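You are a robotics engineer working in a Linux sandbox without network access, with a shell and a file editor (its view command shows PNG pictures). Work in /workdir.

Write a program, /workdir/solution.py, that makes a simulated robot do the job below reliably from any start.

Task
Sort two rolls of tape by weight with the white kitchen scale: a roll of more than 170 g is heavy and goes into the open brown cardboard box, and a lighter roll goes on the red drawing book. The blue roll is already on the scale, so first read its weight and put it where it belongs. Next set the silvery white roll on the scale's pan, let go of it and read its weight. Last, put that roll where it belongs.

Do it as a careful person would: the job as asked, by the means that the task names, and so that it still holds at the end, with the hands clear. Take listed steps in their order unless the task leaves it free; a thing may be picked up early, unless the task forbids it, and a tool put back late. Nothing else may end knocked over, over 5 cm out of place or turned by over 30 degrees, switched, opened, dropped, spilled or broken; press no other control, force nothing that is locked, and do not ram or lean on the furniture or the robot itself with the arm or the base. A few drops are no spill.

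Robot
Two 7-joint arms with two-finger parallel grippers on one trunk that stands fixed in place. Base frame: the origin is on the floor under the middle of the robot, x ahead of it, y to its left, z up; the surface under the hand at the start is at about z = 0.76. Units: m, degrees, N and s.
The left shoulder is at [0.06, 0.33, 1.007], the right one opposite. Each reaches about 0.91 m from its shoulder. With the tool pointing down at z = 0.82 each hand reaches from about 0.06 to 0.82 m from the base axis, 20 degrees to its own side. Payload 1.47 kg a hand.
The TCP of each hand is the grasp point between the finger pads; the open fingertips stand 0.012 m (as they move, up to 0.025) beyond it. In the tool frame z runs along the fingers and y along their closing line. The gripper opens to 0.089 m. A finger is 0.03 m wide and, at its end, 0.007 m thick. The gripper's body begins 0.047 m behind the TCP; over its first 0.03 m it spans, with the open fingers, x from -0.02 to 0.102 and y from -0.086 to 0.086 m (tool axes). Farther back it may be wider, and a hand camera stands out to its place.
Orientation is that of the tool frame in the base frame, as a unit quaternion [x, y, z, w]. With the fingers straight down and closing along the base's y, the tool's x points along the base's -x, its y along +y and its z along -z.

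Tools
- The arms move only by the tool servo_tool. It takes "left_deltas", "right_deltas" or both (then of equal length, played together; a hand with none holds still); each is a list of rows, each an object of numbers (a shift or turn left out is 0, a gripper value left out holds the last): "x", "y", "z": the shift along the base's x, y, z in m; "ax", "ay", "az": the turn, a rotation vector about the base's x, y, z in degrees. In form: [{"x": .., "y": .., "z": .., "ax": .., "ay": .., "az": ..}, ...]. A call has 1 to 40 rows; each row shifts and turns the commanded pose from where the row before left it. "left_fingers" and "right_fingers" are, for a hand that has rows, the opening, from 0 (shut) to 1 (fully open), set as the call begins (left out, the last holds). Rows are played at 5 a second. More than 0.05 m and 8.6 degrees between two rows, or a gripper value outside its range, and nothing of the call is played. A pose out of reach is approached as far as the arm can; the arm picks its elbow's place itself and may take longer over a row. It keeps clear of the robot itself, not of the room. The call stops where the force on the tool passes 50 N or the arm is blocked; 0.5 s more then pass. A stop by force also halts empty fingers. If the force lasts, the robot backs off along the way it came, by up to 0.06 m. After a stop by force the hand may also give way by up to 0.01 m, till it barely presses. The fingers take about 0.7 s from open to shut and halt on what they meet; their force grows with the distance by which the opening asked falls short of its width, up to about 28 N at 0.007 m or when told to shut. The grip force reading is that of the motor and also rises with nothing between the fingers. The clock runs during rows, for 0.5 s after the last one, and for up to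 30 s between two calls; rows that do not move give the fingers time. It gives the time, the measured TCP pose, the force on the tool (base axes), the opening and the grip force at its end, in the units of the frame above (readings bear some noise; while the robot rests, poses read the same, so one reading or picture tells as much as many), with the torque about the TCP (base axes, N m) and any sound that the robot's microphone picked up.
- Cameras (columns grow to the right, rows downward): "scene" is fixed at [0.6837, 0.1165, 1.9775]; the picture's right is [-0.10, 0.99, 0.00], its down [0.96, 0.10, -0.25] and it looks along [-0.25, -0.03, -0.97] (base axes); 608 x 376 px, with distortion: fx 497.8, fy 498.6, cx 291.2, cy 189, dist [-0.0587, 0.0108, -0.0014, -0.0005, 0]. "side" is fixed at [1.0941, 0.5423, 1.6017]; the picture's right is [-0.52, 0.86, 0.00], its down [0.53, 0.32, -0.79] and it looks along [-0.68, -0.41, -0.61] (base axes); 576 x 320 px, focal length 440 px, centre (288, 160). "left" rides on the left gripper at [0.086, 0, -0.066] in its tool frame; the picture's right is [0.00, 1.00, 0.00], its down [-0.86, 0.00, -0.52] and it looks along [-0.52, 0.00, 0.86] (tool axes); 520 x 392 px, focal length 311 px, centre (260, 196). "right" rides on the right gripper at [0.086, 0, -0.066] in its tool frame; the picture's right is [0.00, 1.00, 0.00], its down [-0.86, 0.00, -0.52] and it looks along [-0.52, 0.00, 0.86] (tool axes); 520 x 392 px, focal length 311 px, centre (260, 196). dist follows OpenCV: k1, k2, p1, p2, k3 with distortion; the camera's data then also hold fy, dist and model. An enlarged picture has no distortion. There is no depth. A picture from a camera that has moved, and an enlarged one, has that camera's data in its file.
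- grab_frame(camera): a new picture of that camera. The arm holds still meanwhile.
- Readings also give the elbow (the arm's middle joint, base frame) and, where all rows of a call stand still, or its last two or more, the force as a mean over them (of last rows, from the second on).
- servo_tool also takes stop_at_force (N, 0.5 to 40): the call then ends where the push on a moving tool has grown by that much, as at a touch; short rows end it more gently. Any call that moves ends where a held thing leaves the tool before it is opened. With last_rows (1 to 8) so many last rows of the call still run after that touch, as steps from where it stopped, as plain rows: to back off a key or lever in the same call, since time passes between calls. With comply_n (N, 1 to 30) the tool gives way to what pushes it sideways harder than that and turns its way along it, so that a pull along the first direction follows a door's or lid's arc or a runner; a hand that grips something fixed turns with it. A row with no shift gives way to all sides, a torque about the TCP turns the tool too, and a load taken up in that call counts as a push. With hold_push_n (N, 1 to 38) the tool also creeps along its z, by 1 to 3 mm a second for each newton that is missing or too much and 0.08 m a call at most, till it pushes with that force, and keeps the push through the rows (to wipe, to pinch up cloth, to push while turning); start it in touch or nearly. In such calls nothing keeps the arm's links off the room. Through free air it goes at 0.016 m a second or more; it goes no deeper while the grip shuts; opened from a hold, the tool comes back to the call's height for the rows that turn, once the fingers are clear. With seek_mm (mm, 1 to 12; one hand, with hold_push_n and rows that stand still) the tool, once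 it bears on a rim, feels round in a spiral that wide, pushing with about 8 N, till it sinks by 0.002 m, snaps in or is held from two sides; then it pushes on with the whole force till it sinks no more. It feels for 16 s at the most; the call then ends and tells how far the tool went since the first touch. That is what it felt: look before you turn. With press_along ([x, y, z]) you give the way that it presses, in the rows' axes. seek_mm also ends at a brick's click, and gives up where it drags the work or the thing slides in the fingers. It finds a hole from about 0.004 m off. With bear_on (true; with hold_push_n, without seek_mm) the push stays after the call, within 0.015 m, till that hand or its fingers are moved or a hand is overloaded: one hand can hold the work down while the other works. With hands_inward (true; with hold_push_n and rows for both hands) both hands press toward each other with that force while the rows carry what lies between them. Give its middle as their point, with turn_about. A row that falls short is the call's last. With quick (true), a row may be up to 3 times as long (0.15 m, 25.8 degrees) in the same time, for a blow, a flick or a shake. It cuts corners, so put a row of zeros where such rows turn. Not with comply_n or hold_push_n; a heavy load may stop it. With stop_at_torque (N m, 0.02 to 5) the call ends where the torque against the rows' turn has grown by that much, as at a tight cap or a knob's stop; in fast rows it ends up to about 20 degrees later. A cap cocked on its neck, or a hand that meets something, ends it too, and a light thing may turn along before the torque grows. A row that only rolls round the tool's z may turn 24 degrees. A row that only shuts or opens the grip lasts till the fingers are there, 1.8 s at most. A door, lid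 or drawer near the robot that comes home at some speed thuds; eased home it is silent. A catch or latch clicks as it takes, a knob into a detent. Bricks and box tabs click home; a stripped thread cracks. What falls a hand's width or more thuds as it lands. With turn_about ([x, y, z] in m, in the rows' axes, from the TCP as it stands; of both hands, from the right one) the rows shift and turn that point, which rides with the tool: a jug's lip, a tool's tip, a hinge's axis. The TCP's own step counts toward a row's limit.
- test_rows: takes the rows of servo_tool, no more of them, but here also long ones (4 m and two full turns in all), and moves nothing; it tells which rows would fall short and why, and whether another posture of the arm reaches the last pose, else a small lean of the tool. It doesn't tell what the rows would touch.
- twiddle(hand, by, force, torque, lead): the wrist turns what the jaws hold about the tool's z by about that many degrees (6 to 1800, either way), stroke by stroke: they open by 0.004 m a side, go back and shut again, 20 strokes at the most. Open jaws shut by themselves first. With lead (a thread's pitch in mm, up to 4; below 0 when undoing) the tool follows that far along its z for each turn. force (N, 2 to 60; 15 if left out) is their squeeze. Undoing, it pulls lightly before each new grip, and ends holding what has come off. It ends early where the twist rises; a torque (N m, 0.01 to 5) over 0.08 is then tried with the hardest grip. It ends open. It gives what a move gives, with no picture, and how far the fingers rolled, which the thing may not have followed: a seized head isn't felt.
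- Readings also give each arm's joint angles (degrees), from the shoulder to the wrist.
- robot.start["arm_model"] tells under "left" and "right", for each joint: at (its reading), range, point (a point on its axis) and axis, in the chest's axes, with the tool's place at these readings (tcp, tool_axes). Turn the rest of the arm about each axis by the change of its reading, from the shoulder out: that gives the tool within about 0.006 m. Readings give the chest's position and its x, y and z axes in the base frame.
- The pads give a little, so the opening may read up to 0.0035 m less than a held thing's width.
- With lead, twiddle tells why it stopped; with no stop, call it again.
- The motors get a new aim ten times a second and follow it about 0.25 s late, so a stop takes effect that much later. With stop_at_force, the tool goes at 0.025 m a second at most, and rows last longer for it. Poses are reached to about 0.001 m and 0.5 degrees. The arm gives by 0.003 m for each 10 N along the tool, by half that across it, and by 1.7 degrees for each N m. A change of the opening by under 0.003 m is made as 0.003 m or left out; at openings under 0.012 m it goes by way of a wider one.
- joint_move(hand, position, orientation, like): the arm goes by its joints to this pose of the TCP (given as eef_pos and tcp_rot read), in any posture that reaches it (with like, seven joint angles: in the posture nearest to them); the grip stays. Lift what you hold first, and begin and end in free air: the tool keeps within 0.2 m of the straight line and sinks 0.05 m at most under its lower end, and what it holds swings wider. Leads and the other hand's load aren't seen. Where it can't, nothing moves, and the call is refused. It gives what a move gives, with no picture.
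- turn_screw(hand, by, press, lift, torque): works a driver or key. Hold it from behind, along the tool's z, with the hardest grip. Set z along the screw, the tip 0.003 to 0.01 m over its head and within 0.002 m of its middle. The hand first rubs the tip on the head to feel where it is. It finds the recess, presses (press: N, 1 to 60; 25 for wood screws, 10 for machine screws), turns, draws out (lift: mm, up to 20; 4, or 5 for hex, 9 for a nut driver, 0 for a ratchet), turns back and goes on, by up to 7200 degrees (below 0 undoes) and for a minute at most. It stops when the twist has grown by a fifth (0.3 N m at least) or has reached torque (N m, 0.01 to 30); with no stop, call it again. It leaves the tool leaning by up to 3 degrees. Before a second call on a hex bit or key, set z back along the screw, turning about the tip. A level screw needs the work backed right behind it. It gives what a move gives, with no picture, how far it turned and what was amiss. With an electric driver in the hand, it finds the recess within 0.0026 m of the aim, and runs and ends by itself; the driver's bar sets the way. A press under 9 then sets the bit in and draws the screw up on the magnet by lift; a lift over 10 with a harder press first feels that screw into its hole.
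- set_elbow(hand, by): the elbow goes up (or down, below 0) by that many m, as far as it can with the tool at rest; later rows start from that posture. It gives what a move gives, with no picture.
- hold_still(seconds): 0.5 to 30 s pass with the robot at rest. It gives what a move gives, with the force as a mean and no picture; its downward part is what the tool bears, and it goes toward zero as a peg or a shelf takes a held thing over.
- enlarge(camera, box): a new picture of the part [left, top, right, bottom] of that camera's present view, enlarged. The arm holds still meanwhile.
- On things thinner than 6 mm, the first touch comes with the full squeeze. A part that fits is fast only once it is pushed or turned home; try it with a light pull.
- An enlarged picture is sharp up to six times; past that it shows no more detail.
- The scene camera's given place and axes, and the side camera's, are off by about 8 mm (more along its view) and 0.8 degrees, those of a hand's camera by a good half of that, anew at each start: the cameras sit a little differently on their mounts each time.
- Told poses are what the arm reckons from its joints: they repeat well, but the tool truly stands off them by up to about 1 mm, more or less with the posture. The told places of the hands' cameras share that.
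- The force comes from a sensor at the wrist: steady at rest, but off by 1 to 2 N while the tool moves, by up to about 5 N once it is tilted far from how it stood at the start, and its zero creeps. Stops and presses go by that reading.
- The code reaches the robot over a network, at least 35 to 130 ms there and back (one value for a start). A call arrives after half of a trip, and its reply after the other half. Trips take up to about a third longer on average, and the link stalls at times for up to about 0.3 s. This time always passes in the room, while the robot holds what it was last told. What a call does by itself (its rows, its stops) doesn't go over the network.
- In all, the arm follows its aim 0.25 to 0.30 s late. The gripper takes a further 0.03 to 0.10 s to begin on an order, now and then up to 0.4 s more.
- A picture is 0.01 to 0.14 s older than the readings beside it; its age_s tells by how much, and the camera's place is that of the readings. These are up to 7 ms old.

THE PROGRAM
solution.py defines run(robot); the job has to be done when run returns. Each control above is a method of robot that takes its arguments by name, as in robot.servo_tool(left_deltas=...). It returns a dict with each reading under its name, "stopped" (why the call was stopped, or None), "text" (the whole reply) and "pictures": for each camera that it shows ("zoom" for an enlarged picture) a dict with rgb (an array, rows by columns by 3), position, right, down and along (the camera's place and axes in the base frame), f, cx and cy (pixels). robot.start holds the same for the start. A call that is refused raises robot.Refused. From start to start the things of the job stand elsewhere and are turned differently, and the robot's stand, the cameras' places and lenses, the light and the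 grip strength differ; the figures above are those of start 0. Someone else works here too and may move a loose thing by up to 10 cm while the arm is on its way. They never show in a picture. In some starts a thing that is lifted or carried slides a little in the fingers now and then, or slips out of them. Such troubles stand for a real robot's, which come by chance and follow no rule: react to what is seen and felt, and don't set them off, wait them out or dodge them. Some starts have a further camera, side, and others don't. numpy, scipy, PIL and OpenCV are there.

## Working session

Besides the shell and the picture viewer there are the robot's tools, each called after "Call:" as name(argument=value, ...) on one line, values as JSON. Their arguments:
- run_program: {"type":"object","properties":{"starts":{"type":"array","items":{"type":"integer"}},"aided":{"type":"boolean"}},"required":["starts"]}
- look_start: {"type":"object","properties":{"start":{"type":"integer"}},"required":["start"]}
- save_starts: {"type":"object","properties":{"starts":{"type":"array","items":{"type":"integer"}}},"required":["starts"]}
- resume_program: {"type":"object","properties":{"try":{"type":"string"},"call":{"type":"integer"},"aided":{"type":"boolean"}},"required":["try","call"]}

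Start 0 reads:
t: 0.0
left_eef_pos: [0.328, 0.2136, 1.1514]
left_tcp_rot: [0.0, 1.0, 0.0, 0.0]
left_ft_force: [0.0, 0.0, 0.0]
left_ft_torque: [0.0, 0.0, 0.0]
left_opening: 0.0888
left_grasp_force: 0.1
left_joint angles: [74.5, -41.3, -29.2, 115.2, -19.2, 101.6, -132.3]
left_elbow: [0.042, 0.49, 1.2571]
right_eef_pos: [0.3811, -0.0892, 1.2295]
right_tcp_rot: [0.0, 1.0, 0.0, 0.0]
right_ft_force: [0.0, 0.0, 0.0]
right_ft_torque: [0.0, 0.0, 0.0]
right_opening: 0.0888
right_grasp_force: 0.0
right_joint angles: [32.7, -6.4, 3.7, 79.8, 0.4, 106.6, -143.5]
right_elbow: [0.0739, -0.317, 1.3042]
chest position: [-0.0, 0.0, 1.007]
chest axes: [[1.0, -0.0002, 0.0], [0.0002, 1.0, 0.0], [0.0, 0.0, 1.0]]
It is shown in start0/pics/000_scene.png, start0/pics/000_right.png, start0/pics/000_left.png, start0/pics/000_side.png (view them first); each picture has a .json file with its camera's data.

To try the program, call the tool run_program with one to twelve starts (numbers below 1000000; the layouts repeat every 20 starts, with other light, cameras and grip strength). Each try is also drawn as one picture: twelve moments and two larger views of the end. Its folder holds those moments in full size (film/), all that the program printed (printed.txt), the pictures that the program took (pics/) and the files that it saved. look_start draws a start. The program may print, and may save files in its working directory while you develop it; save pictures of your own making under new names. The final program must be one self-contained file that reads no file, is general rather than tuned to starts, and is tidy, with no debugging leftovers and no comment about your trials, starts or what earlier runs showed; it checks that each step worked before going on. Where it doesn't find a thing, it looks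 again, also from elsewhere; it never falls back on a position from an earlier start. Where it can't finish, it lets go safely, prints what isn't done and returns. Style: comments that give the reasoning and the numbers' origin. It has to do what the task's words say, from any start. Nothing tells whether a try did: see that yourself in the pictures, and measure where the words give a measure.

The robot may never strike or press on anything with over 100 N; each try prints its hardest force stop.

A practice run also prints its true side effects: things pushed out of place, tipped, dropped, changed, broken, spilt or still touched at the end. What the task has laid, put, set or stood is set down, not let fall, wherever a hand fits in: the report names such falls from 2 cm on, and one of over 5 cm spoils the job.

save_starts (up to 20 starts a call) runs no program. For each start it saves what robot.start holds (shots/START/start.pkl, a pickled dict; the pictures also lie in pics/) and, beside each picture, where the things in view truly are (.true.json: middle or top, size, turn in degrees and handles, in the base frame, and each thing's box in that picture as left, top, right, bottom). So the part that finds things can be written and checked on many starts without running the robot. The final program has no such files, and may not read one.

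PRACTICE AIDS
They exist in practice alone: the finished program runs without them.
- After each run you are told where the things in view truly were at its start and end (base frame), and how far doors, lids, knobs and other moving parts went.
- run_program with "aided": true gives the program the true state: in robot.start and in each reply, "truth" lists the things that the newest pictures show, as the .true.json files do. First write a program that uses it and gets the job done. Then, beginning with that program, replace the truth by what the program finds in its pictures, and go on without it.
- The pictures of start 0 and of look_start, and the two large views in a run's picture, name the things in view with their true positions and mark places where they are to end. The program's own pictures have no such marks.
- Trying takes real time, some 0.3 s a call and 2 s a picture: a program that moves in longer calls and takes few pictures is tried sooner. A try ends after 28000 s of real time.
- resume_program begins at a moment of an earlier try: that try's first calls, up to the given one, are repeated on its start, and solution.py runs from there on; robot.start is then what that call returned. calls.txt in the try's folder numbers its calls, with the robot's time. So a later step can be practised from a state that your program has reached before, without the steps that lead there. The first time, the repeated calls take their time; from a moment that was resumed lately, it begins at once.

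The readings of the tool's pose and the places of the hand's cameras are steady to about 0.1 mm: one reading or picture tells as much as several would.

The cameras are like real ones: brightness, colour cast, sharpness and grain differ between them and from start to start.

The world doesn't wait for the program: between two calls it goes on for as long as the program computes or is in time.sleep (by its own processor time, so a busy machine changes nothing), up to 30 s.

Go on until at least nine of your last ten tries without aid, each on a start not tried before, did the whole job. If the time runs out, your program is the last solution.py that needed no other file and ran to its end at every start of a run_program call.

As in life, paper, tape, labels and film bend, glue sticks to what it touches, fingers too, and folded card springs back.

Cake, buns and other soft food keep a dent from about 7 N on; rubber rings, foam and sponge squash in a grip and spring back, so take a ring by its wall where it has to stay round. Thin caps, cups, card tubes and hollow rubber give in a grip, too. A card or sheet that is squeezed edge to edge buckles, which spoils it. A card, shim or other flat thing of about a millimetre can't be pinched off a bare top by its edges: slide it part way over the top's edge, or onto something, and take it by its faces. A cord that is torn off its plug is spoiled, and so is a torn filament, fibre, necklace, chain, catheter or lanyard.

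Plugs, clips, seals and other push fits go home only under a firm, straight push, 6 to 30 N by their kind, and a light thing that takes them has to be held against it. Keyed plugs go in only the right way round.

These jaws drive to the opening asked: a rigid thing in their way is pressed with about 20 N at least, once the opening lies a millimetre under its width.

```bash
cd /workdir; ls -laR . | head -50; cat start0/pics/*.json; nproc; python3 -c "import cv2, scipy, numpy; print(cv2.__version__, scipy.__version__, numpy.__version__)"
```

```text
.:
total 16
drwxr-xr-x  4 agent agent 4096 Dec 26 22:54 .
drwxr-xr-x 22 root  root  4096 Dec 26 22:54 ..
drwxr-xr-x  2 agent agent 4096 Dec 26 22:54 pics
drwxr-xr-x  3 agent agent 4096 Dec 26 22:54 start0

./pics:
total 8
drwxr-xr-x 2 agent agent 4096 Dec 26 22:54 .
drwxr-xr-x 4 agent agent 4096 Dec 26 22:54 ..

./start0:
total 12
drwxr-xr-x 3 agent agent 4096 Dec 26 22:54 .
drwxr-xr-x 4 agent agent 4096 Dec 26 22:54 ..
drwxr-xr-x 2 agent agent 4096 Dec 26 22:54 pics

./start0/pics:
total 1204
drwxr-xr-x 2 agent agent   4096 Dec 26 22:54 .
drwxr-xr-x 3 agent agent   4096 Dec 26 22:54 ..
-rw-r--r-- 1 agent agent    196 Jan  1  1970 000_left.json
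-rw-r--r-- 1 agent agent 277404 Jan  1  1970 000_left.png
-rw-r--r-- 1 agent agent    194 Jan  1  1970 000_right.json
-rw-r--r-- 1 agent agent 308407 Jan  1  1970 000_right.png
-rw-r--r-- 1 agent agent    277 Jan  1  1970 000_scene.json
-rw-r--r-- 1 agent agent 344330 Jan  1  1970 000_scene.png
-rw-r--r-- 1 agent agent    197 Jan  1  1970 000_side.json
-rw-r--r-- 1 agent agent 267423 Jan  1  1970 000_side.png
{"position": [0.2416, 0.2139, 1.217], "right": [-0.0015, 1.0, -0.0012], "down": [0.8556, 0.0019, 0.5177], "along": [0.5177, -0.0002, -0.8556], "f": 311.0, "cx": 260.0, "cy": 196.0, "age_s": 0.015}{"position": [0.2948, -0.0898, 1.2959], "right": [-0.0018, 1.0, -0.0011], "down": [0.8557, 0.0022, 0.5176], "along": [0.5176, 0.0, -0.8557], "f": 311.0, "cx": 260.0, "cy": 196.0, "age_s": 0.042}{"position": [0.6837, 0.1165, 1.9775], "right": [-0.105, 0.9945, 0.0], "down": [0.9632, 0.1017, -0.2487], "along": [-0.2474, -0.0261, -0.9686], "f": 497.8, "cx": 291.2, "cy": 189.0, "fy": 498.6, "dist": [-0.0587, 0.0108, -0.0014, -0.0005, 0], "model": "radial", "age_s": 0.099}{"position": [1.0941, 0.5423, 1.6017], "right": [-0.5169, 0.8561, 0.0], "down": [0.526, 0.3176, -0.7889], "along": [-0.6754, -0.4078, -0.6145], "f": 439.6, "cx": 288.0, "cy": 160.0, "age_s": 0.058}2
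4.12.0 1.16.1 2.3.5
```

View /workdir/start0/pics/000_scene.png

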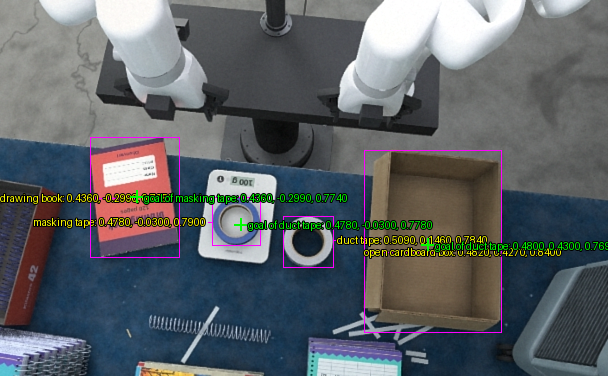

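View /workdir/start0/pics/000_right.png

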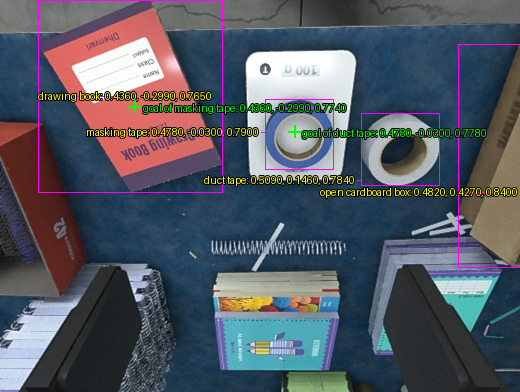

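View /workdir/start0/pics/000_left.png

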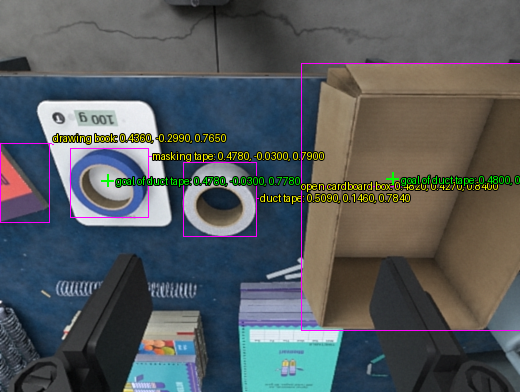

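View /workdir/start0/pics/000_side.png

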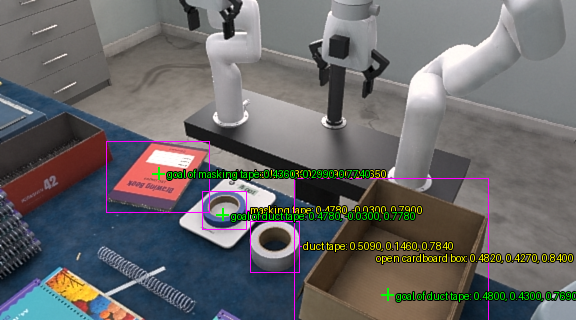

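Call:
save_starts(starts=[0,1,2,3,4,5,6,7,8,9,10,11,12,13,14,15,16,17,18,19])

```text
shots/0: start.pkl, pics/000_scene.true.json, pics/000_right.true.json, pics/000_left.true.json, pics/000_side.true.json
shots/1: start.pkl, pics/000_scene.true.json, pics/000_right.true.json, pics/000_left.true.json, pics/000_side.true.json
shots/2: start.pkl, pics/000_scene.true.json, pics/000_right.true.json, pics/000_left.true.json, pics/000_side.true.json
shots/3: start.pkl, pics/000_scene.true.json, pics/000_right.true.json, pics/000_left.true.json, pics/000_side.true.json
shots/4: start.pkl, pics/000_scene.true.json, pics/000_right.true.json, pics/000_left.true.json, pics/000_side.true.json
shots/5: start.pkl, pics/000_scene.true.json, pics/000_right.true.json, pics/000_left.true.json, pics/000_side.true.json
shots/6: start.pkl, pics/000_scene.true.json, pics/000_right.true.json, pics/000_left.true.json, pics/000_side.true.json
shots/7: start.pkl, pics/000_scene.true.json, pics/000_right.true.json, pics/000_left.true.json, pics/000_side.true.json
shots/8: start.pkl, pics/000_scene.true.json, pics/000_right.true.json, pics/000_left.true.json, pics/000_side.true.json
shots/9: start.pkl, pics/000_scene.true.json, pics/000_right.true.json, pics/000_left.true.json, pics/000_side.true.json
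shots/10: start.pkl, pics/000_scene.true.json, pics/000_right.true.json, pics/000_left.true.json, pics/000_side.true.json
shots/11: start.pkl, pics/000_scene.true.json, pics/000_right.true.json, pics/000_left.true.json, pics/000_side.true.json
shots/12: start.pkl, pics/000_scene.true.json, pics/000_right.true.json, pics/000_left.true.json, pics/000_side.true.json
shots/13: start.pkl, pics/000_scene.true.json, pics/000_right.true.json, pics/000_left.true.json, pics/000_side.true.json
shots/14: start.pkl, pics/000_scene.true.json, pics/000_right.true.json, pics/000_left.true.json, pics/000_side.true.json
shots/15: start.pkl, pics/000_scene.true.json, pics/000_right.true.json, pics/000_left.true.json, pics/000_side.true.json
shots/16: start.pkl, pics/000_scene.true.json, pics/000_right.true.json, pics/000_left.true.json, pics/000_side.true.json
shots/17: start.pkl, pics/000_scene.true.json, pics/000_right.true.json, pics/000_left.true.json, pics/000_side.true.json
shots/18: start.pkl, pics/000_scene.true.json, pics/000_right.true.json, pics/000_left.true.json, pics/000_side.true.json
shots/19: start.pkl, pics/000_scene.true.json, pics/000_right.true.json, pics/000_left.true.json, pics/000_side.true.json
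```

```bash
cd /workdir; ls shots/0 shots/0/pics; cat shots/0/pics/000_scene.true.json; echo; python3 -c "
import pickle
d=pickle.load(open('shots/0/start.pkl','rb'))
for k,v in d.items():
    if k=='pictures':
        for c,p in v.items(): print(c,{a:(b.shape if a=='rgb' else b) for a,b in p.items()})
    else: print(k,repr(v))
"
```

```text
shots/0:
pics
start.pkl

shots/0/pics:
000_left.json
000_left.png
000_left.true.json
000_right.json
000_right.png
000_right.true.json
000_scene.json
000_scene.png
000_scene.true.json
000_side.json
000_side.png
000_side.true.json
{"time_s": 0.0, "things": [{"name": "masking tape", "centre": [0.478, -0.03, 0.79], "size": [0.112, 0.112, 0.025], "yaw": -90.0, "tilt": 0, "foot_top_z": [0.778, 0.803], "box": [212, 197, 260, 245]}, {"name": "drawing book", "centre": [0.436, -0.299, 0.765], "size": [0.19, 0.275, 0.011], "yaw": -73.0, "tilt": 0, "foot_top_z": [0.76, 0.771], "box": [90, 137, 179, 257]}, {"name": "duct tape", "centre": [0.509, 0.146, 0.784], "size": [0.115, 0.115, 0.048], "yaw": -80.0, "tilt": 0, "foot_top_z": [0.76, 0.808], "box": [283, 216, 333, 267]}, {"name": "kitchen scale pan", "top": [0.478, -0.03, 0.778], "size": [0.146, 0.14], "yaw": -90.0}, {"name": "open cardboard box", "centre": [0.482, 0.427, 0.84], "size": [0.388, 0.287, 0.16], "yaw": 0.0, "tilt": 0, "foot_top_z": [0.76, 0.92], "box": [364, 150, 501, 332]}]}
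stopped None
text 't: 0.0\nleft_eef_pos: [0.328, 0.2136, 1.1514]\nleft_tcp_rot: [0.0, 1.0, 0.0, 0.0]\nleft_ft_force: [0.0, 0.0, 0.0]\nleft_ft_torque: [0.0, 0.0, 0.0]\nleft_opening: 0.0888\nleft_grasp_force: 0.1\nleft_joint angles: [74.5, -41.3, -29.2, 115.2, -19.2, 101.6, -132.3]\nleft_elbow: [0.042, 0.49, 1.2571]\nright_eef_pos: [0.3811, -0.0892, 1.2295]\nright_tcp_rot: [0.0, 1.0, 0.0, 0.0]\nright_ft_force: [0.0, 0.0, 0.0]\nright_ft_torque: [0.0, 0.0, 0.0]\nright_opening: 0.0888\nright_grasp_force: 0.0\nright_joint angles: [32.7, -6.4, 3.7, 79.8, 0.4, 106.6, -143.5]\nright_elbow: [0.0739, -0.317, 1.3042]\nchest position: [-0.0, 0.0, 1.007]\nchest axes: [[1.0, -0.0002, 0.0], [0.0002, 1.0, 0.0], [0.0, 0.0, 1.0]]'
t 0.0
left_eef_pos [0.328, 0.2136, 1.1514]
left_tcp_rot [0.0, 1.0, 0.0, 0.0]
left_ft_force [0.0, 0.0, 0.0]
left_ft_torque [0.0, 0.0, 0.0]
left_opening 0.0888
left_grasp_force 0.1
left_joint angles [74.5, -41.3, -29.2, 115.2, -19.2, 101.6, -132.3]
left_elbow [0.042, 0.49, 1.2571]
right_eef_pos [0.3811, -0.0892, 1.2295]
right_tcp_rot [0.0, 1.0, 0.0, 0.0]
right_ft_force [0.0, 0.0, 0.0]
right_ft_torque [0.0, 0.0, 0.0]
right_opening 0.0888
right_grasp_force 0.0
right_joint angles [32.7, -6.4, 3.7, 79.8, 0.4, 106.6, -143.5]
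right_elbow [0.0739, -0.317, 1.3042]
chest position [-0.0, 0.0, 1.007]
chest axes [[1.0, -0.0002, 0.0], [0.0002, 1.0, 0.0], [0.0, 0.0, 1.0]]
scene {'position': array([0.6837, 0.1165, 1.9775]), 'right': array([-0.105 ,  0.9945,  0.    ]), 'down': array([ 0.9632,  0.1017, -0.2487]), 'along': array([-0.2474, -0.0261, -0.9686]), 'f': 497.8, 'cx': 291.2, 'cy': 189.0, 'fy': 498.6, 'dist': array([-0.0587,  0.0108, -0.0014, -0.0005,  0.    ]), 'model': 'radial', 'age_s': 0.099, 'rgb': (376, 608, 3)}
right {'position': array([ 0.2948, -0.0898,  1.2959]), 'right': array([-0.0018,  1.    , -0.0011]), 'down': array([0.8557, 0.0022, 0.5176]), 'along': array([ 0.5176,  0.    , -0.8557]), 'f': 311.0, 'cx': 260.0, 'cy': 196.0, 'age_s': 0.042, 'rgb': (392, 520, 3)}
left {'position': array([0.2416, 0.2139, 1.217 ]), 'right': array([-0.0015,  1.    , -0.0012]), 'down': array([0.8556, 0.0019, 0.5177]), 'along': array([ 5.177e-01, -2.000e-04, -8.556e-01]), 'f': 311.0, 'cx': 260.0, 'cy': 196.0, 'age_s': 0.015, 'rgb': (392, 520, 3)}
side {'position': array([1.0941, 0.5423, 1.6017]), 'right': array([-0.5169,  0.8561,  0.    ]), 'down': array([ 0.526 ,  0.3176, -0.7889]), 'along': array([-0.6754, -0.4078, -0.6145]), 'f': 439.6, 'cx': 288.0, 'cy': 160.0, 'age_s': 0.058, 'rgb': (320, 576, 3)}
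arm_model {'left': {'at': [74.45, -41.27, -29.2, 115.19, -19.18, 101.6, -132.33], 'range': [[-175.0, 175.0], [-116.0, 118.0], [-175.0, 175.0], [-3.0, 181.0], [-175.0, 175.0], [-95.0, 178.0], [-175.0, 175.0]], 'point': [[0.06, 0.33, 0.0], [0.06, 0.33, 0.0], [0.0082, 0.5162, 0.2202], [0.0421, 0.4899, 0.2504], [0.2769, 0.2699, 0.3911], [0.2769, 0.2699, 0.3911], [0.3281, 0.2137, 0.2941]], 'axis': [[0.0, 0.0, -1.0], [0.9634, 0.2681, 0.0], [0.1768, -0.6355, -0.7516], [0.7427, 0.5872, -0.3218], [-0.6597, 0.7241, -0.2012], [0.7392, 0.6735, 0.0001], [-0.0001, 0.0, 1.0]], 'slides': [False, False, False, False, False, False, False], 'tcp': [0.3281, 0.2137, 0.1443], 'tool_axes': [[-1.0, 0.0, -0.0001], [0.0, 1.0, 0.0], [0.0001, 0.0, -1.0]]}, 'right': {'at': [32.68, -6.44, 3.7, 79.78, 0.42, 106.65, -143.54], 'range': [[-175.0, 175.0], [-116.0, 118.0], [-175.0, 175.0], [-3.0, 181.0], [-175.0, 175.0], [-95.0, 178.0], [-175.0, 175.0]], 'point': [[0.06, -0.33, 0.0], [0.06, -0.33, 0.0], [0.0324, -0.3477, 0.2912], [0.0743, -0.3168, 0.297], [0.32, -0.1344, 0.4694], [0.32, -0.1344, 0.4694], [0.3811, -0.0892, 0.3724]], 'axis': [[0.0, 0.0, 1.0], [-0.5399, 0.8417, 0.0], [-0.0944, -0.0605, 0.9937], [-0.5928, 0.8053, -0.0072], [0.7704, 0.5696, 0.2865], [-0.5945, 0.8041, -0.0002], [0.0001, -0.0001, -1.0]], 'slides': [False, False, False, False, False, False, False], 'tcp': [0.3811, -0.0893, 0.2226], 'tool_axes': [[-1.0, -0.0002, -0.0001], [-0.0002, 1.0, -0.0001], [0.0001, -0.0001, -1.0]]}}
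```

```bash
cd /workdir; cat > sheet.py <<'E'
import pickle, json, sys, numpy as np, cv2, glob, os
def load(s): return pickle.load(open(f'shots/{s}/start.pkl','rb'))
def truth(s):
    T={}
    for f in glob.glob(f'shots/{s}/pics/*.true.json'):
        for t in json.load(open(f))['things']: T[t['name']]=t
    return T
def sheet(ims,cols,fn):
    h=max(i.shape[0] for i in ims); w=max(i.shape[1] for i in ims)
    rows=(len(ims)+cols-1)//cols
    S=np.zeros((rows*h,cols*w,3),np.uint8)
    for k,i in enumerate(ims):
        if i.ndim==2: i=np.dstack([i]*3)
        S[k//cols*h:k//cols*h+i.shape[0],k%cols*w:k%cols*w+i.shape[1]]=i
    cv2.imwrite(fn,S[...,::-1])
if __name__=='__main__':
    for s in range(20):
        d=load(s);T=truth(s)
        print(s,list(d['pictures']),d['left_eef_pos'],d['right_eef_pos'],d['pictures']['scene']['position'],d['pictures']['scene']['f'],d['pictures']['scene']['rgb'].shape)
        for n,t in sorted(T.items()): print('    ',n,t.get('centre',t.get('top')),t['size'],t['yaw'],t.get('foot_top_z'))
    for a in (0,1):
        ims=[]
        for s in range(a*10,a*10+10):
            i=load(s)['pictures']['scene']['rgb'].copy(); cv2.putText(i,str(s),(5,25),0,1,(255,255,0),2); ims.append(i)
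        sheet(ims,3,f'pics/scene{a}.png')
E
python3 sheet.py
```

```text
0 ['scene', 'right', 'left', 'side'] [0.328, 0.2136, 1.1514] [0.3811, -0.0892, 1.2295] [0.6837 0.1165 1.9775] 497.8 (376, 608, 3)
     drawing book [0.436, -0.299, 0.765] [0.19, 0.275, 0.011] -73.0 [0.76, 0.771]
     duct tape [0.509, 0.146, 0.784] [0.115, 0.115, 0.048] -80.0 [0.76, 0.808]
     kitchen scale pan [0.478, -0.03, 0.778] [0.146, 0.14] -90.0 None
     masking tape [0.478, -0.03, 0.79] [0.112, 0.112, 0.025] -90.0 [0.778, 0.803]
     open cardboard box [0.482, 0.427, 0.84] [0.388, 0.287, 0.16] 0.0 [0.76, 0.92]
1 ['scene', 'right', 'left', 'side'] [0.3072, 0.2429, 1.2235] [0.316, -0.054, 1.2208] [0.5261 0.3711 1.8882] 487.9 (376, 608, 3)
     drawing book [0.324, -0.293, 0.765] [0.19, 0.275, 0.011] -92.0 [0.76, 0.771]
     duct tape [0.39, 0.101, 0.784] [0.115, 0.115, 0.048] 40.0 [0.76, 0.808]
     kitchen scale pan [0.378, -0.08, 0.778] [0.146, 0.14] -90.0 None
     masking tape [0.378, -0.08, 0.79] [0.112, 0.112, 0.025] -90.0 [0.778, 0.803]
     open cardboard box [0.382, 0.377, 0.84] [0.388, 0.287, 0.16] 0.0 [0.76, 0.92]
2 ['scene', 'right', 'left', 'side'] [0.2909, 0.2625, 1.1767] [0.3183, -0.0364, 1.1425] [ 0.6197 -0.0182  1.9671] 482.0 (376, 608, 3)
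     drawing book [0.504, -0.304, 0.765] [0.19, 0.275, 0.011] 2.0 [0.76, 0.771]
     duct tape [0.396, 0.17, 0.784] [0.115, 0.115, 0.048] 21.0 [0.76, 0.808]
     kitchen scale [0.41, -0.03, 0.769] [0.17, 0.22, 0.018] -90.0 [0.76, 0.778]
     kitchen scale pan [0.428, -0.03, 0.778] [0.146, 0.14] -90.0 NoneTraceback (most recent call last):
  File "/workdir/sheet.py", line 20, in <module>
    for n,t in sorted(T.items()): print('    ',n,t.get('centre',t.get('top')),t['size'],t['yaw'],t.get('foot_top_z'))
                                                                              ~^^^^^^^^
KeyError: 'size'
```

View /workdir/pics/scene0.png

```text
The path /workdir/pics/scene0.png does not exist. Please provide a valid path.
```

View /workdir/pics/scene1.png

```text
The path /workdir/pics/scene1.png does not exist. Please provide a valid path.
```

```bash
cd /workdir; sed -i "s/t\['size'\],t\['yaw'\],t.get('foot_top_z'))/t.get('size',t),t.get('yaw'),t.get('foot_top_z'))/" sheet.py; python3 sheet.py
```

```text
0 ['scene', 'right', 'left', 'side'] [0.328, 0.2136, 1.1514] [0.3811, -0.0892, 1.2295] [0.6837 0.1165 1.9775] 497.8 (376, 608, 3)
     drawing book [0.436, -0.299, 0.765] [0.19, 0.275, 0.011] -73.0 [0.76, 0.771]
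     duct tape [0.509, 0.146, 0.784] [0.115, 0.115, 0.048] -80.0 [0.76, 0.808]
     kitchen scale pan [0.478, -0.03, 0.778] [0.146, 0.14] -90.0 None
     masking tape [0.478, -0.03, 0.79] [0.112, 0.112, 0.025] -90.0 [0.778, 0.803]
     open cardboard box [0.482, 0.427, 0.84] [0.388, 0.287, 0.16] 0.0 [0.76, 0.92]
1 ['scene', 'right', 'left', 'side'] [0.3072, 0.2429, 1.2235] [0.316, -0.054, 1.2208] [0.5261 0.3711 1.8882] 487.9 (376, 608, 3)
     drawing book [0.324, -0.293, 0.765] [0.19, 0.275, 0.011] -92.0 [0.76, 0.771]
     duct tape [0.39, 0.101, 0.784] [0.115, 0.115, 0.048] 40.0 [0.76, 0.808]
     kitchen scale pan [0.378, -0.08, 0.778] [0.146, 0.14] -90.0 None
     masking tape [0.378, -0.08, 0.79] [0.112, 0.112, 0.025] -90.0 [0.778, 0.803]
     open cardboard box [0.382, 0.377, 0.84] [0.388, 0.287, 0.16] 0.0 [0.76, 0.92]
2 ['scene', 'right', 'left', 'side'] [0.2909, 0.2625, 1.1767] [0.3183, -0.0364, 1.1425] [ 0.6197 -0.0182  1.9671] 482.0 (376, 608, 3)
     drawing book [0.504, -0.304, 0.765] [0.19, 0.275, 0.011] 2.0 [0.76, 0.771]
     duct tape [0.396, 0.17, 0.784] [0.115, 0.115, 0.048] 21.0 [0.76, 0.808]
     kitchen scale [0.41, -0.03, 0.769] [0.17, 0.22, 0.018] -90.0 [0.76, 0.778]
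     kitchen scale pan [0.428, -0.03, 0.778] [0.146, 0.14] -90.0 None
     kitchen scale tare button [0.324, -0.085, 0.779] {'name': 'kitchen scale tare button', 'centre': [0.324, -0.085, 0.779], 'handles': [[0.324, -0.085, 0.781]], 'moves': 'slides', 'axis': [0.0, 0.0, -1.0], 'now': -0.0, 'shut_open': [0.0, 0.002], 'box': [23, 92, 37, 105]} None None
     masking tape [0.428, -0.03, 0.79] [0.112, 0.112, 0.025] -90.0 [0.778, 0.803]
     open cardboard box [0.432, 0.427, 0.84] [0.388, 0.287, 0.16] 0.0 [0.76, 0.92]
3 ['scene', 'right', 'left', 'side'] [0.358, 0.1584, 1.1528] [0.3636, -0.1462, 1.1951] [ 0.7428 -0.0353  1.918 ] 497.8 (376, 608, 3)
     drawing book [0.346, -0.403, 0.765] [0.19, 0.275, 0.011] 123.0 [0.76, 0.771]
     duct tape [0.387, 0.057, 0.784] [0.115, 0.115, 0.048] -137.0 [0.76, 0.808]
     kitchen scale [0.36, -0.13, 0.769] [0.17, 0.22, 0.018] -90.0 [0.76, 0.778]
     kitchen scale pan [0.378, -0.13, 0.778] [0.146, 0.14] -90.0 None
     kitchen scale tare button [0.274, -0.185, 0.779] {'name': 'kitchen scale tare button', 'centre': [0.274, -0.185, 0.779], 'handles': [[0.274, -0.185, 0.781]], 'moves': 'slides', 'axis': [0.0, 0.0, -1.0], 'now': -0.0, 'shut_open': [0.0, 0.002]} None None
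     masking tape [0.378, -0.13, 0.79] [0.112, 0.112, 0.025] -90.0 [0.778, 0.803]
     open cardboard box [0.382, 0.327, 0.84] [0.388, 0.287, 0.16] 0.0 [0.76, 0.92]
4 ['scene', 'right', 'left', 'side'] [0.3902, 0.25, 1.2072] [0.3859, -0.0662, 1.1495] [0.6648 0.0195 1.9566] 497.8 (376, 608, 3)
     drawing book [0.471, -0.279, 0.765] [0.19, 0.275, 0.011] 95.0 [0.76, 0.771]
     duct tape [0.4, 0.156, 0.784] [0.115, 0.115, 0.048] -36.0 [0.76, 0.808]
     kitchen scale [0.41, -0.03, 0.769] [0.17, 0.22, 0.018] -90.0 [0.76, 0.778]
     kitchen scale pan [0.428, -0.03, 0.778] [0.146, 0.14] -90.0 None
     kitchen scale tare button [0.324, -0.085, 0.779] {'name': 'kitchen scale tare button', 'centre': [0.324, -0.085, 0.779], 'handles': [[0.324, -0.085, 0.781]], 'moves': 'slides', 'axis': [0.0, 0.0, -1.0], 'now': -0.0, 'shut_open': [0.0, 0.002], 'box': [8, 20, 23, 35]} None None
     masking tape [0.428, -0.03, 0.79] [0.112, 0.112, 0.025] -90.0 [0.778, 0.803]
     open cardboard box [0.432, 0.427, 0.84] [0.388, 0.287, 0.16] 0.0 [0.76, 0.92]
5 ['scene', 'right', 'left', 'side'] [0.3591, 0.156, 1.1663] [0.3609, -0.1522, 1.2013] [0.6462 0.0411 1.9557] 494.5 (376, 608, 3)
     drawing book [0.376, -0.402, 0.765] [0.19, 0.275, 0.011] 162.0 [0.76, 0.771]
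     duct tape [0.33, 0.061, 0.784] [0.115, 0.115, 0.048] 31.0 [0.76, 0.808]
     kitchen scale [0.41, -0.13, 0.769] [0.17, 0.22, 0.018] -90.0 [0.76, 0.778]
     kitchen scale pan [0.428, -0.13, 0.778] [0.146, 0.14] -90.0 None
     kitchen scale tare button [0.324, -0.185, 0.779] {'name': 'kitchen scale tare button', 'centre': [0.324, -0.185, 0.779], 'handles': [[0.324, -0.185, 0.781]], 'moves': 'slides', 'axis': [0.0, 0.0, -1.0], 'now': -0.0, 'shut_open': [0.0, 0.002]} None None
     masking tape [0.428, -0.13, 0.79] [0.112, 0.112, 0.025] -90.0 [0.778, 0.803]
     open cardboard box [0.432, 0.327, 0.84] [0.388, 0.287, 0.16] 0.0 [0.76, 0.92]
6 ['scene', 'right', 'left', 'side'] [0.3577, 0.1591, 1.1448] [0.368, -0.1334, 1.139] [0.6942 0.0079 1.9019] 497.8 (376, 608, 3)
     drawing book [0.408, -0.366, 0.765] [0.19, 0.275, 0.011] -69.0 [0.76, 0.771]
     duct tape [0.295, 0.087, 0.784] [0.115, 0.115, 0.048] 5.0 [0.76, 0.808]
     kitchen scale [0.36, -0.13, 0.769] [0.17, 0.22, 0.018] -90.0 [0.76, 0.778]
     kitchen scale pan [0.378, -0.13, 0.778] [0.146, 0.14] -90.0 None
     kitchen scale tare button [0.274, -0.185, 0.779] {'name': 'kitchen scale tare button', 'centre': [0.274, -0.185, 0.779], 'handles': [[0.274, -0.185, 0.781]], 'moves': 'slides', 'axis': [0.0, 0.0, -1.0], 'now': -0.0, 'shut_open': [0.0, 0.002]} None None
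     masking tape [0.378, -0.13, 0.79] [0.112, 0.112, 0.025] -90.0 [0.778, 0.803]
     open cardboard box [0.382, 0.327, 0.84] [0.388, 0.287, 0.16] 0.0 [0.76, 0.92]
     paper offcut [0.583, 0.191, 0.76] {'name': 'paper offcut', 'centre': [0.583, 0.191, 0.76], 'corners': [[0.616, 0.129, 0.76], [0.558, 0.256, 0.76], [0.55, 0.252, 0.76], [0.608, 0.125, 0.76]], 'top_z': 0.76, 'own_corners': [[0.55, 0.252, 0.76], [0.608, 0.125, 0.76], [0.616, 0.129, 0.76], [0.558, 0.256, 0.76]], 'lies_open': 1.0, 'box': [236, 213, 271, 229]} None None
7 ['scene', 'right', 'left', 'side'] [0.327, 0.2154, 1.1424] [0.3819, -0.0877, 1.17] [0.5103 0.1464 1.9945] 486.2 (376, 608, 3)
     drawing book [0.481, -0.312, 0.765] [0.19, 0.275, 0.011] -170.0 [0.76, 0.771]
     duct tape [0.512, 0.154, 0.784] [0.115, 0.115, 0.048] 129.0 [0.76, 0.808]
     kitchen scale [0.41, -0.03, 0.769] [0.17, 0.22, 0.018] -90.0 [0.76, 0.778]
     kitchen scale pan [0.428, -0.03, 0.778] [0.146, 0.14] -90.0 None
     kitchen scale tare button [0.324, -0.085, 0.779] {'name': 'kitchen scale tare button', 'centre': [0.324, -0.085, 0.779], 'handles': [[0.324, -0.085, 0.781]], 'moves': 'slides', 'axis': [0.0, 0.0, -1.0], 'now': -0.0, 'shut_open': [0.0, 0.002], 'box': [25, 79, 40, 93]} None None
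     masking tape [0.428, -0.03, 0.79] [0.112, 0.112, 0.025] -90.0 [0.778, 0.803]
     open cardboard box [0.423, 0.436, 0.84] [0.388, 0.287, 0.16] -176.0 [0.76, 0.92]
8 ['scene', 'right', 'left', 'side'] [0.3533, 0.2992, 1.1506] [0.3803, -0.0908, 1.1652] [0.693  0.3298 2.3029] 497.8 (376, 608, 3)
     drawing book [0.518, -0.295, 0.765] [0.19, 0.275, 0.011] 110.0 [0.76, 0.771]
     duct tape [0.379, 0.192, 0.784] [0.115, 0.115, 0.048] -70.0 [0.76, 0.808]
     kitchen scale [0.46, -0.03, 0.769] [0.17, 0.22, 0.018] -90.0 [0.76, 0.778]
     kitchen scale pan [0.478, -0.03, 0.778] [0.146, 0.14] -90.0 None
     kitchen scale tare button [0.374, -0.085, 0.779] {'name': 'kitchen scale tare button', 'centre': [0.374, -0.085, 0.779], 'handles': [[0.374, -0.085, 0.781]], 'moves': 'slides', 'axis': [0.0, 0.0, -1.0], 'now': -0.0, 'shut_open': [0.0, 0.002]} None None
     masking tape [0.478, -0.03, 0.79] [0.112, 0.112, 0.025] -90.0 [0.778, 0.803]
     open cardboard box [0.482, 0.427, 0.84] [0.388, 0.287, 0.16] 0.0 [0.76, 0.92]
9 ['scene', 'right', 'left', 'side'] [0.3331, 0.2061, 1.2266] [0.3672, -0.1358, 1.1641] [0.6514 0.0418 1.9808] 497.8 (376, 608, 3)
     drawing book [0.473, -0.332, 0.765] [0.19, 0.275, 0.011] -2.0 [0.76, 0.771]
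     duct tape [0.44, 0.113, 0.784] [0.115, 0.115, 0.048] 117.0 [0.76, 0.808]
     kitchen scale [0.46, -0.08, 0.769] [0.17, 0.22, 0.018] -90.0 [0.76, 0.778]
     kitchen scale pan [0.478, -0.08, 0.778] [0.146, 0.14] -90.0 None
     kitchen scale tare button [0.374, -0.135, 0.779] {'name': 'kitchen scale tare button', 'centre': [0.374, -0.135, 0.779], 'handles': [[0.374, -0.135, 0.781]], 'moves': 'slides', 'axis': [0.0, 0.0, -1.0], 'now': -0.0, 'shut_open': [0.0, 0.002], 'box': [40, 93, 52, 104]} None None
     masking tape [0.478, -0.08, 0.79] [0.112, 0.112, 0.025] -90.0 [0.778, 0.803]
     open cardboard box [0.512, 0.391, 0.84] [0.388, 0.287, 0.16] -179.0 [0.76, 0.92]
10 ['scene', 'right', 'left', 'side'] [0.3161, 0.2312, 1.2142] [0.3176, -0.043, 1.144] [ 0.368  -0.2538  1.997 ] 330.5 (376, 608, 3)
     drawing book [0.43, -0.295, 0.765] [0.19, 0.275, 0.011] 40.0 [0.76, 0.771]
     duct tape [0.333, 0.196, 0.784] [0.115, 0.115, 0.048] -81.0 [0.76, 0.808]
     kitchen scale [0.36, -0.03, 0.769] [0.17, 0.22, 0.018] -90.0 [0.76, 0.778]
     kitchen scale pan [0.378, -0.03, 0.778] [0.146, 0.14] -90.0 None
     kitchen scale tare button [0.274, -0.085, 0.779] {'name': 'kitchen scale tare button', 'centre': [0.274, -0.085, 0.779], 'handles': [[0.274, -0.085, 0.781]], 'moves': 'slides', 'axis': [0.0, 0.0, -1.0], 'now': -0.0, 'shut_open': [0.0, 0.002], 'box': [38, 35, 52, 49]} None None
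     masking tape [0.378, -0.03, 0.79] [0.112, 0.112, 0.025] -90.0 [0.778, 0.803]
     open cardboard box [0.382, 0.427, 0.84] [0.388, 0.287, 0.16] 0.0 [0.76, 0.92]
11 ['scene', 'right', 'left', 'side'] [0.3067, 0.2432, 1.2094] [0.3862, -0.065, 1.1649] [0.4783 0.1769 1.9771] 429.4 (376, 608, 3)
     drawing book [0.375, -0.337, 0.765] [0.19, 0.275, 0.011] -82.0 [0.76, 0.771]
     duct tape [0.274, 0.12, 0.784] [0.115, 0.115, 0.048] -63.0 [0.76, 0.808]
     kitchen scale [0.36, -0.08, 0.769] [0.17, 0.22, 0.018] -90.0 [0.76, 0.778]
     kitchen scale pan [0.378, -0.08, 0.778] [0.146, 0.14] -90.0 None
     kitchen scale tare button [0.274, -0.135, 0.779] {'name': 'kitchen scale tare button', 'centre': [0.274, -0.135, 0.779], 'handles': [[0.274, -0.135, 0.781]], 'moves': 'slides', 'axis': [0.0, 0.0, -1.0], 'now': -0.0, 'shut_open': [0.0, 0.002]} None None
     masking tape [0.378, -0.08, 0.79] [0.112, 0.112, 0.025] -90.0 [0.778, 0.803]
     open cardboard box [0.382, 0.377, 0.84] [0.388, 0.287, 0.16] 0.0 [0.76, 0.92]
12 ['scene', 'right', 'left', 'side'] [0.3176, 0.2291, 1.218] [0.3804, -0.0922, 1.1376] [0.8338 0.4096 2.261 ] 497.8 (376, 608, 3)
     drawing book [0.461, -0.334, 0.765] [0.19, 0.275, 0.011] -79.0 [0.76, 0.771]
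     duct tape [0.496, 0.192, 0.784] [0.115, 0.115, 0.048] 82.0 [0.76, 0.808]
     kitchen scale [0.41, -0.03, 0.769] [0.17, 0.22, 0.018] -90.0 [0.76, 0.778]
     kitchen scale pan [0.428, -0.03, 0.778] [0.146, 0.14] -90.0 None
     kitchen scale tare button [0.324, -0.085, 0.779] {'name': 'kitchen scale tare button', 'centre': [0.324, -0.085, 0.779], 'handles': [[0.324, -0.085, 0.781]], 'moves': 'slides', 'axis': [0.0, 0.0, -1.0], 'now': -0.0, 'shut_open': [0.0, 0.002], 'box': [41, 74, 54, 86]} None None
     masking tape [0.428, -0.03, 0.79] [0.112, 0.112, 0.025] -90.0 [0.778, 0.803]
     open cardboard box [0.432, 0.427, 0.84] [0.388, 0.287, 0.16] 0.0 [0.76, 0.92]
13 ['scene', 'right', 'left', 'side'] [0.3415, 0.1917, 1.174] [0.3816, -0.0867, 1.2289] [ 0.5011 -0.0062  2.0319] 497.8 (376, 608, 3)
     drawing book [0.505, -0.348, 0.765] [0.19, 0.275, 0.011] 170.0 [0.76, 0.771]
     duct tape [0.383, 0.082, 0.784] [0.115, 0.115, 0.048] -84.0 [0.76, 0.808]
     kitchen scale pan [0.428, -0.08, 0.778] [0.146, 0.14] -90.0 None
     masking tape [0.428, -0.08, 0.79] [0.112, 0.112, 0.025] -90.0 [0.778, 0.803]
     open cardboard box [0.409, 0.354, 0.84] [0.388, 0.287, 0.16] 178.0 [0.76, 0.92]
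14 ['scene', 'right', 'left', 'side'] [0.3399, 0.1947, 1.1861] [0.3741, -0.1152, 1.1381] [ 0.5231 -0.0454  1.993 ] 443.8 (376, 608, 3)
     drawing book [0.474, -0.381, 0.765] [0.19, 0.275, 0.011] 72.0 [0.76, 0.771]
     duct tape [0.576, 0.096, 0.784] [0.115, 0.115, 0.048] 1.0 [0.76, 0.808]
     kitchen scale [0.46, -0.08, 0.769] [0.17, 0.22, 0.018] -90.0 [0.76, 0.778]
     kitchen scale pan [0.478, -0.08, 0.778] [0.146, 0.14] -90.0 None
     kitchen scale tare button [0.374, -0.135, 0.779] {'name': 'kitchen scale tare button', 'centre': [0.374, -0.135, 0.779], 'handles': [[0.374, -0.135, 0.781]], 'moves': 'slides', 'axis': [0.0, 0.0, -1.0], 'now': -0.0, 'shut_open': [0.0, 0.002], 'box': [41, 99, 54, 111]} None None
     masking tape [0.478, -0.08, 0.79] [0.112, 0.112, 0.025] -90.0 [0.778, 0.803]
     open cardboard box [0.482, 0.377, 0.84] [0.388, 0.287, 0.16] 0.0 [0.76, 0.92]
15 ['scene', 'right', 'left', 'side'] [0.3185, 0.228, 1.1746] [0.3125, -0.0683, 1.2333] [0.6052 0.3121 1.9433] 489.3 (376, 608, 3)
     drawing book [0.375, -0.35, 0.765] [0.19, 0.275, 0.011] -162.0 [0.76, 0.771]
     duct tape [0.506, 0.119, 0.784] [0.115, 0.115, 0.048] -32.0 [0.76, 0.808]
     kitchen scale pan [0.428, -0.08, 0.778] [0.146, 0.14] -90.0 None
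     masking tape [0.428, -0.08, 0.79] [0.112, 0.112, 0.025] -90.0 [0.778, 0.803]
     open cardboard box [0.432, 0.377, 0.84] [0.388, 0.287, 0.16] 0.0 [0.76, 0.92]
16 ['scene', 'right', 'left', 'side'] [0.3957, 0.2398, 1.1405] [0.3842, -0.0741, 1.186] [0.5003 0.1196 2.327 ] 497.8 (376, 608, 3)
     drawing book [0.415, -0.354, 0.765] [0.19, 0.275, 0.011] -96.0 [0.76, 0.771]
     duct tape [0.441, 0.139, 0.784] [0.115, 0.115, 0.048] 155.0 [0.76, 0.808]
     kitchen scale [0.36, -0.08, 0.769] [0.17, 0.22, 0.018] -90.0 [0.76, 0.778]
     kitchen scale pan [0.378, -0.08, 0.778] [0.146, 0.14] -90.0 None
     masking tape [0.378, -0.08, 0.79] [0.112, 0.112, 0.025] -90.0 [0.778, 0.803]
     open cardboard box [0.382, 0.377, 0.84] [0.388, 0.287, 0.16] 0.0 [0.76, 0.92]
     paper offcut [0.589, 0.312, 0.76] {'name': 'paper offcut', 'centre': [0.589, 0.312, 0.76], 'corners': [[0.617, 0.216, 0.76], [0.57, 0.411, 0.76], [0.561, 0.408, 0.76], [0.608, 0.214, 0.76]], 'top_z': 0.76, 'own_corners': [[0.561, 0.408, 0.76], [0.608, 0.214, 0.76], [0.617, 0.216, 0.76], [0.57, 0.411, 0.76]], 'lies_open': 1.0, 'box': [244, 212, 255, 218]} None None
17 ['scene', 'right', 'left', 'side'] [0.3553, 0.1648, 1.1598] [0.3791, -0.0983, 1.209] [0.7414 0.1558 1.9504] 497.8 (376, 608, 3)
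     drawing book [0.504, -0.365, 0.765] [0.19, 0.275, 0.011] 89.0 [0.76, 0.771]
     duct tape [0.4, 0.108, 0.784] [0.115, 0.115, 0.048] -91.0 [0.76, 0.808]
     kitchen scale [0.41, -0.08, 0.769] [0.17, 0.22, 0.018] -90.0 [0.76, 0.778]
     kitchen scale pan [0.428, -0.08, 0.778] [0.146, 0.14] -90.0 None
     kitchen scale tare button [0.324, -0.135, 0.779] {'name': 'kitchen scale tare button', 'centre': [0.324, -0.135, 0.779], 'handles': [[0.324, -0.135, 0.781]], 'moves': 'slides', 'axis': [0.0, 0.0, -1.0], 'now': -0.0, 'shut_open': [0.0, 0.002], 'box': [25, 54, 40, 69]} None None
     masking tape [0.428, -0.08, 0.79] [0.112, 0.112, 0.025] -90.0 [0.778, 0.803]
     open cardboard box [0.432, 0.377, 0.84] [0.388, 0.287, 0.16] 0.0 [0.76, 0.92]
18 ['scene', 'right', 'left', 'side'] [0.3439, 0.3094, 1.1566] [0.4601, -0.0497, 1.135] [0.2488 0.3217 2.2636] 435.9 (376, 608, 3)
     binding coil [0.685, -0.062, 0.775] [0.03, 0.287, 0.03] -1.0 [0.756, 0.793]
     drawing book [0.379, -0.27, 0.765] [0.19, 0.275, 0.011] -99.0 [0.76, 0.771]
     duct tape [0.357, 0.151, 0.784] [0.115, 0.115, 0.048] -121.0 [0.76, 0.808]
     kitchen scale [0.41, -0.03, 0.769] [0.17, 0.22, 0.018] -90.0 [0.76, 0.778]
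     kitchen scale pan [0.428, -0.03, 0.778] [0.146, 0.14] -90.0 None
     masking tape [0.428, -0.03, 0.79] [0.112, 0.112, 0.025] -90.0 [0.778, 0.803]
     open cardboard box [0.432, 0.427, 0.84] [0.388, 0.287, 0.16] 0.0 [0.76, 0.92]
     paper offcut [0.7, -0.083, 0.76] {'name': 'paper offcut', 'centre': [0.7, -0.083, 0.76], 'corners': [[0.769, -0.111, 0.76], [0.635, -0.047, 0.76], [0.631, -0.056, 0.76], [0.764, -0.12, 0.76]], 'top_z': 0.76, 'own_corners': [[0.769, -0.111, 0.76], [0.635, -0.047, 0.76], [0.631, -0.056, 0.76], [0.764, -0.12, 0.76]], 'lies_open': 1.0, 'box': [58, 241, 73, 291]} None None
19 ['scene', 'right', 'left', 'side'] [0.3438, 0.1871, 1.2138] [0.3682, -0.1335, 1.21] [0.701  0.0441 1.9916] 497.8 (376, 608, 3)
     drawing book [0.556, -0.357, 0.765] [0.19, 0.275, 0.011] -84.0 [0.76, 0.771]
     duct tape [0.495, 0.108, 0.784] [0.115, 0.115, 0.048] 96.0 [0.76, 0.808]
     kitchen scale pan [0.478, -0.08, 0.778] [0.146, 0.14] -90.0 None
     kitchen scale tare button [0.374, -0.135, 0.779] {'name': 'kitchen scale tare button', 'centre': [0.374, -0.135, 0.779], 'handles': [[0.374, -0.135, 0.781]], 'moves': 'slides', 'axis': [0.0, 0.0, -1.0], 'now': -0.0, 'shut_open': [0.0, 0.002], 'box': [47, 92, 60, 104]} None None
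     masking tape [0.478, -0.08, 0.79] [0.112, 0.112, 0.025] -90.0 [0.778, 0.803]
     open cardboard box [0.482, 0.377, 0.84] [0.388, 0.287, 0.16] 0.0 [0.76, 0.92]
```

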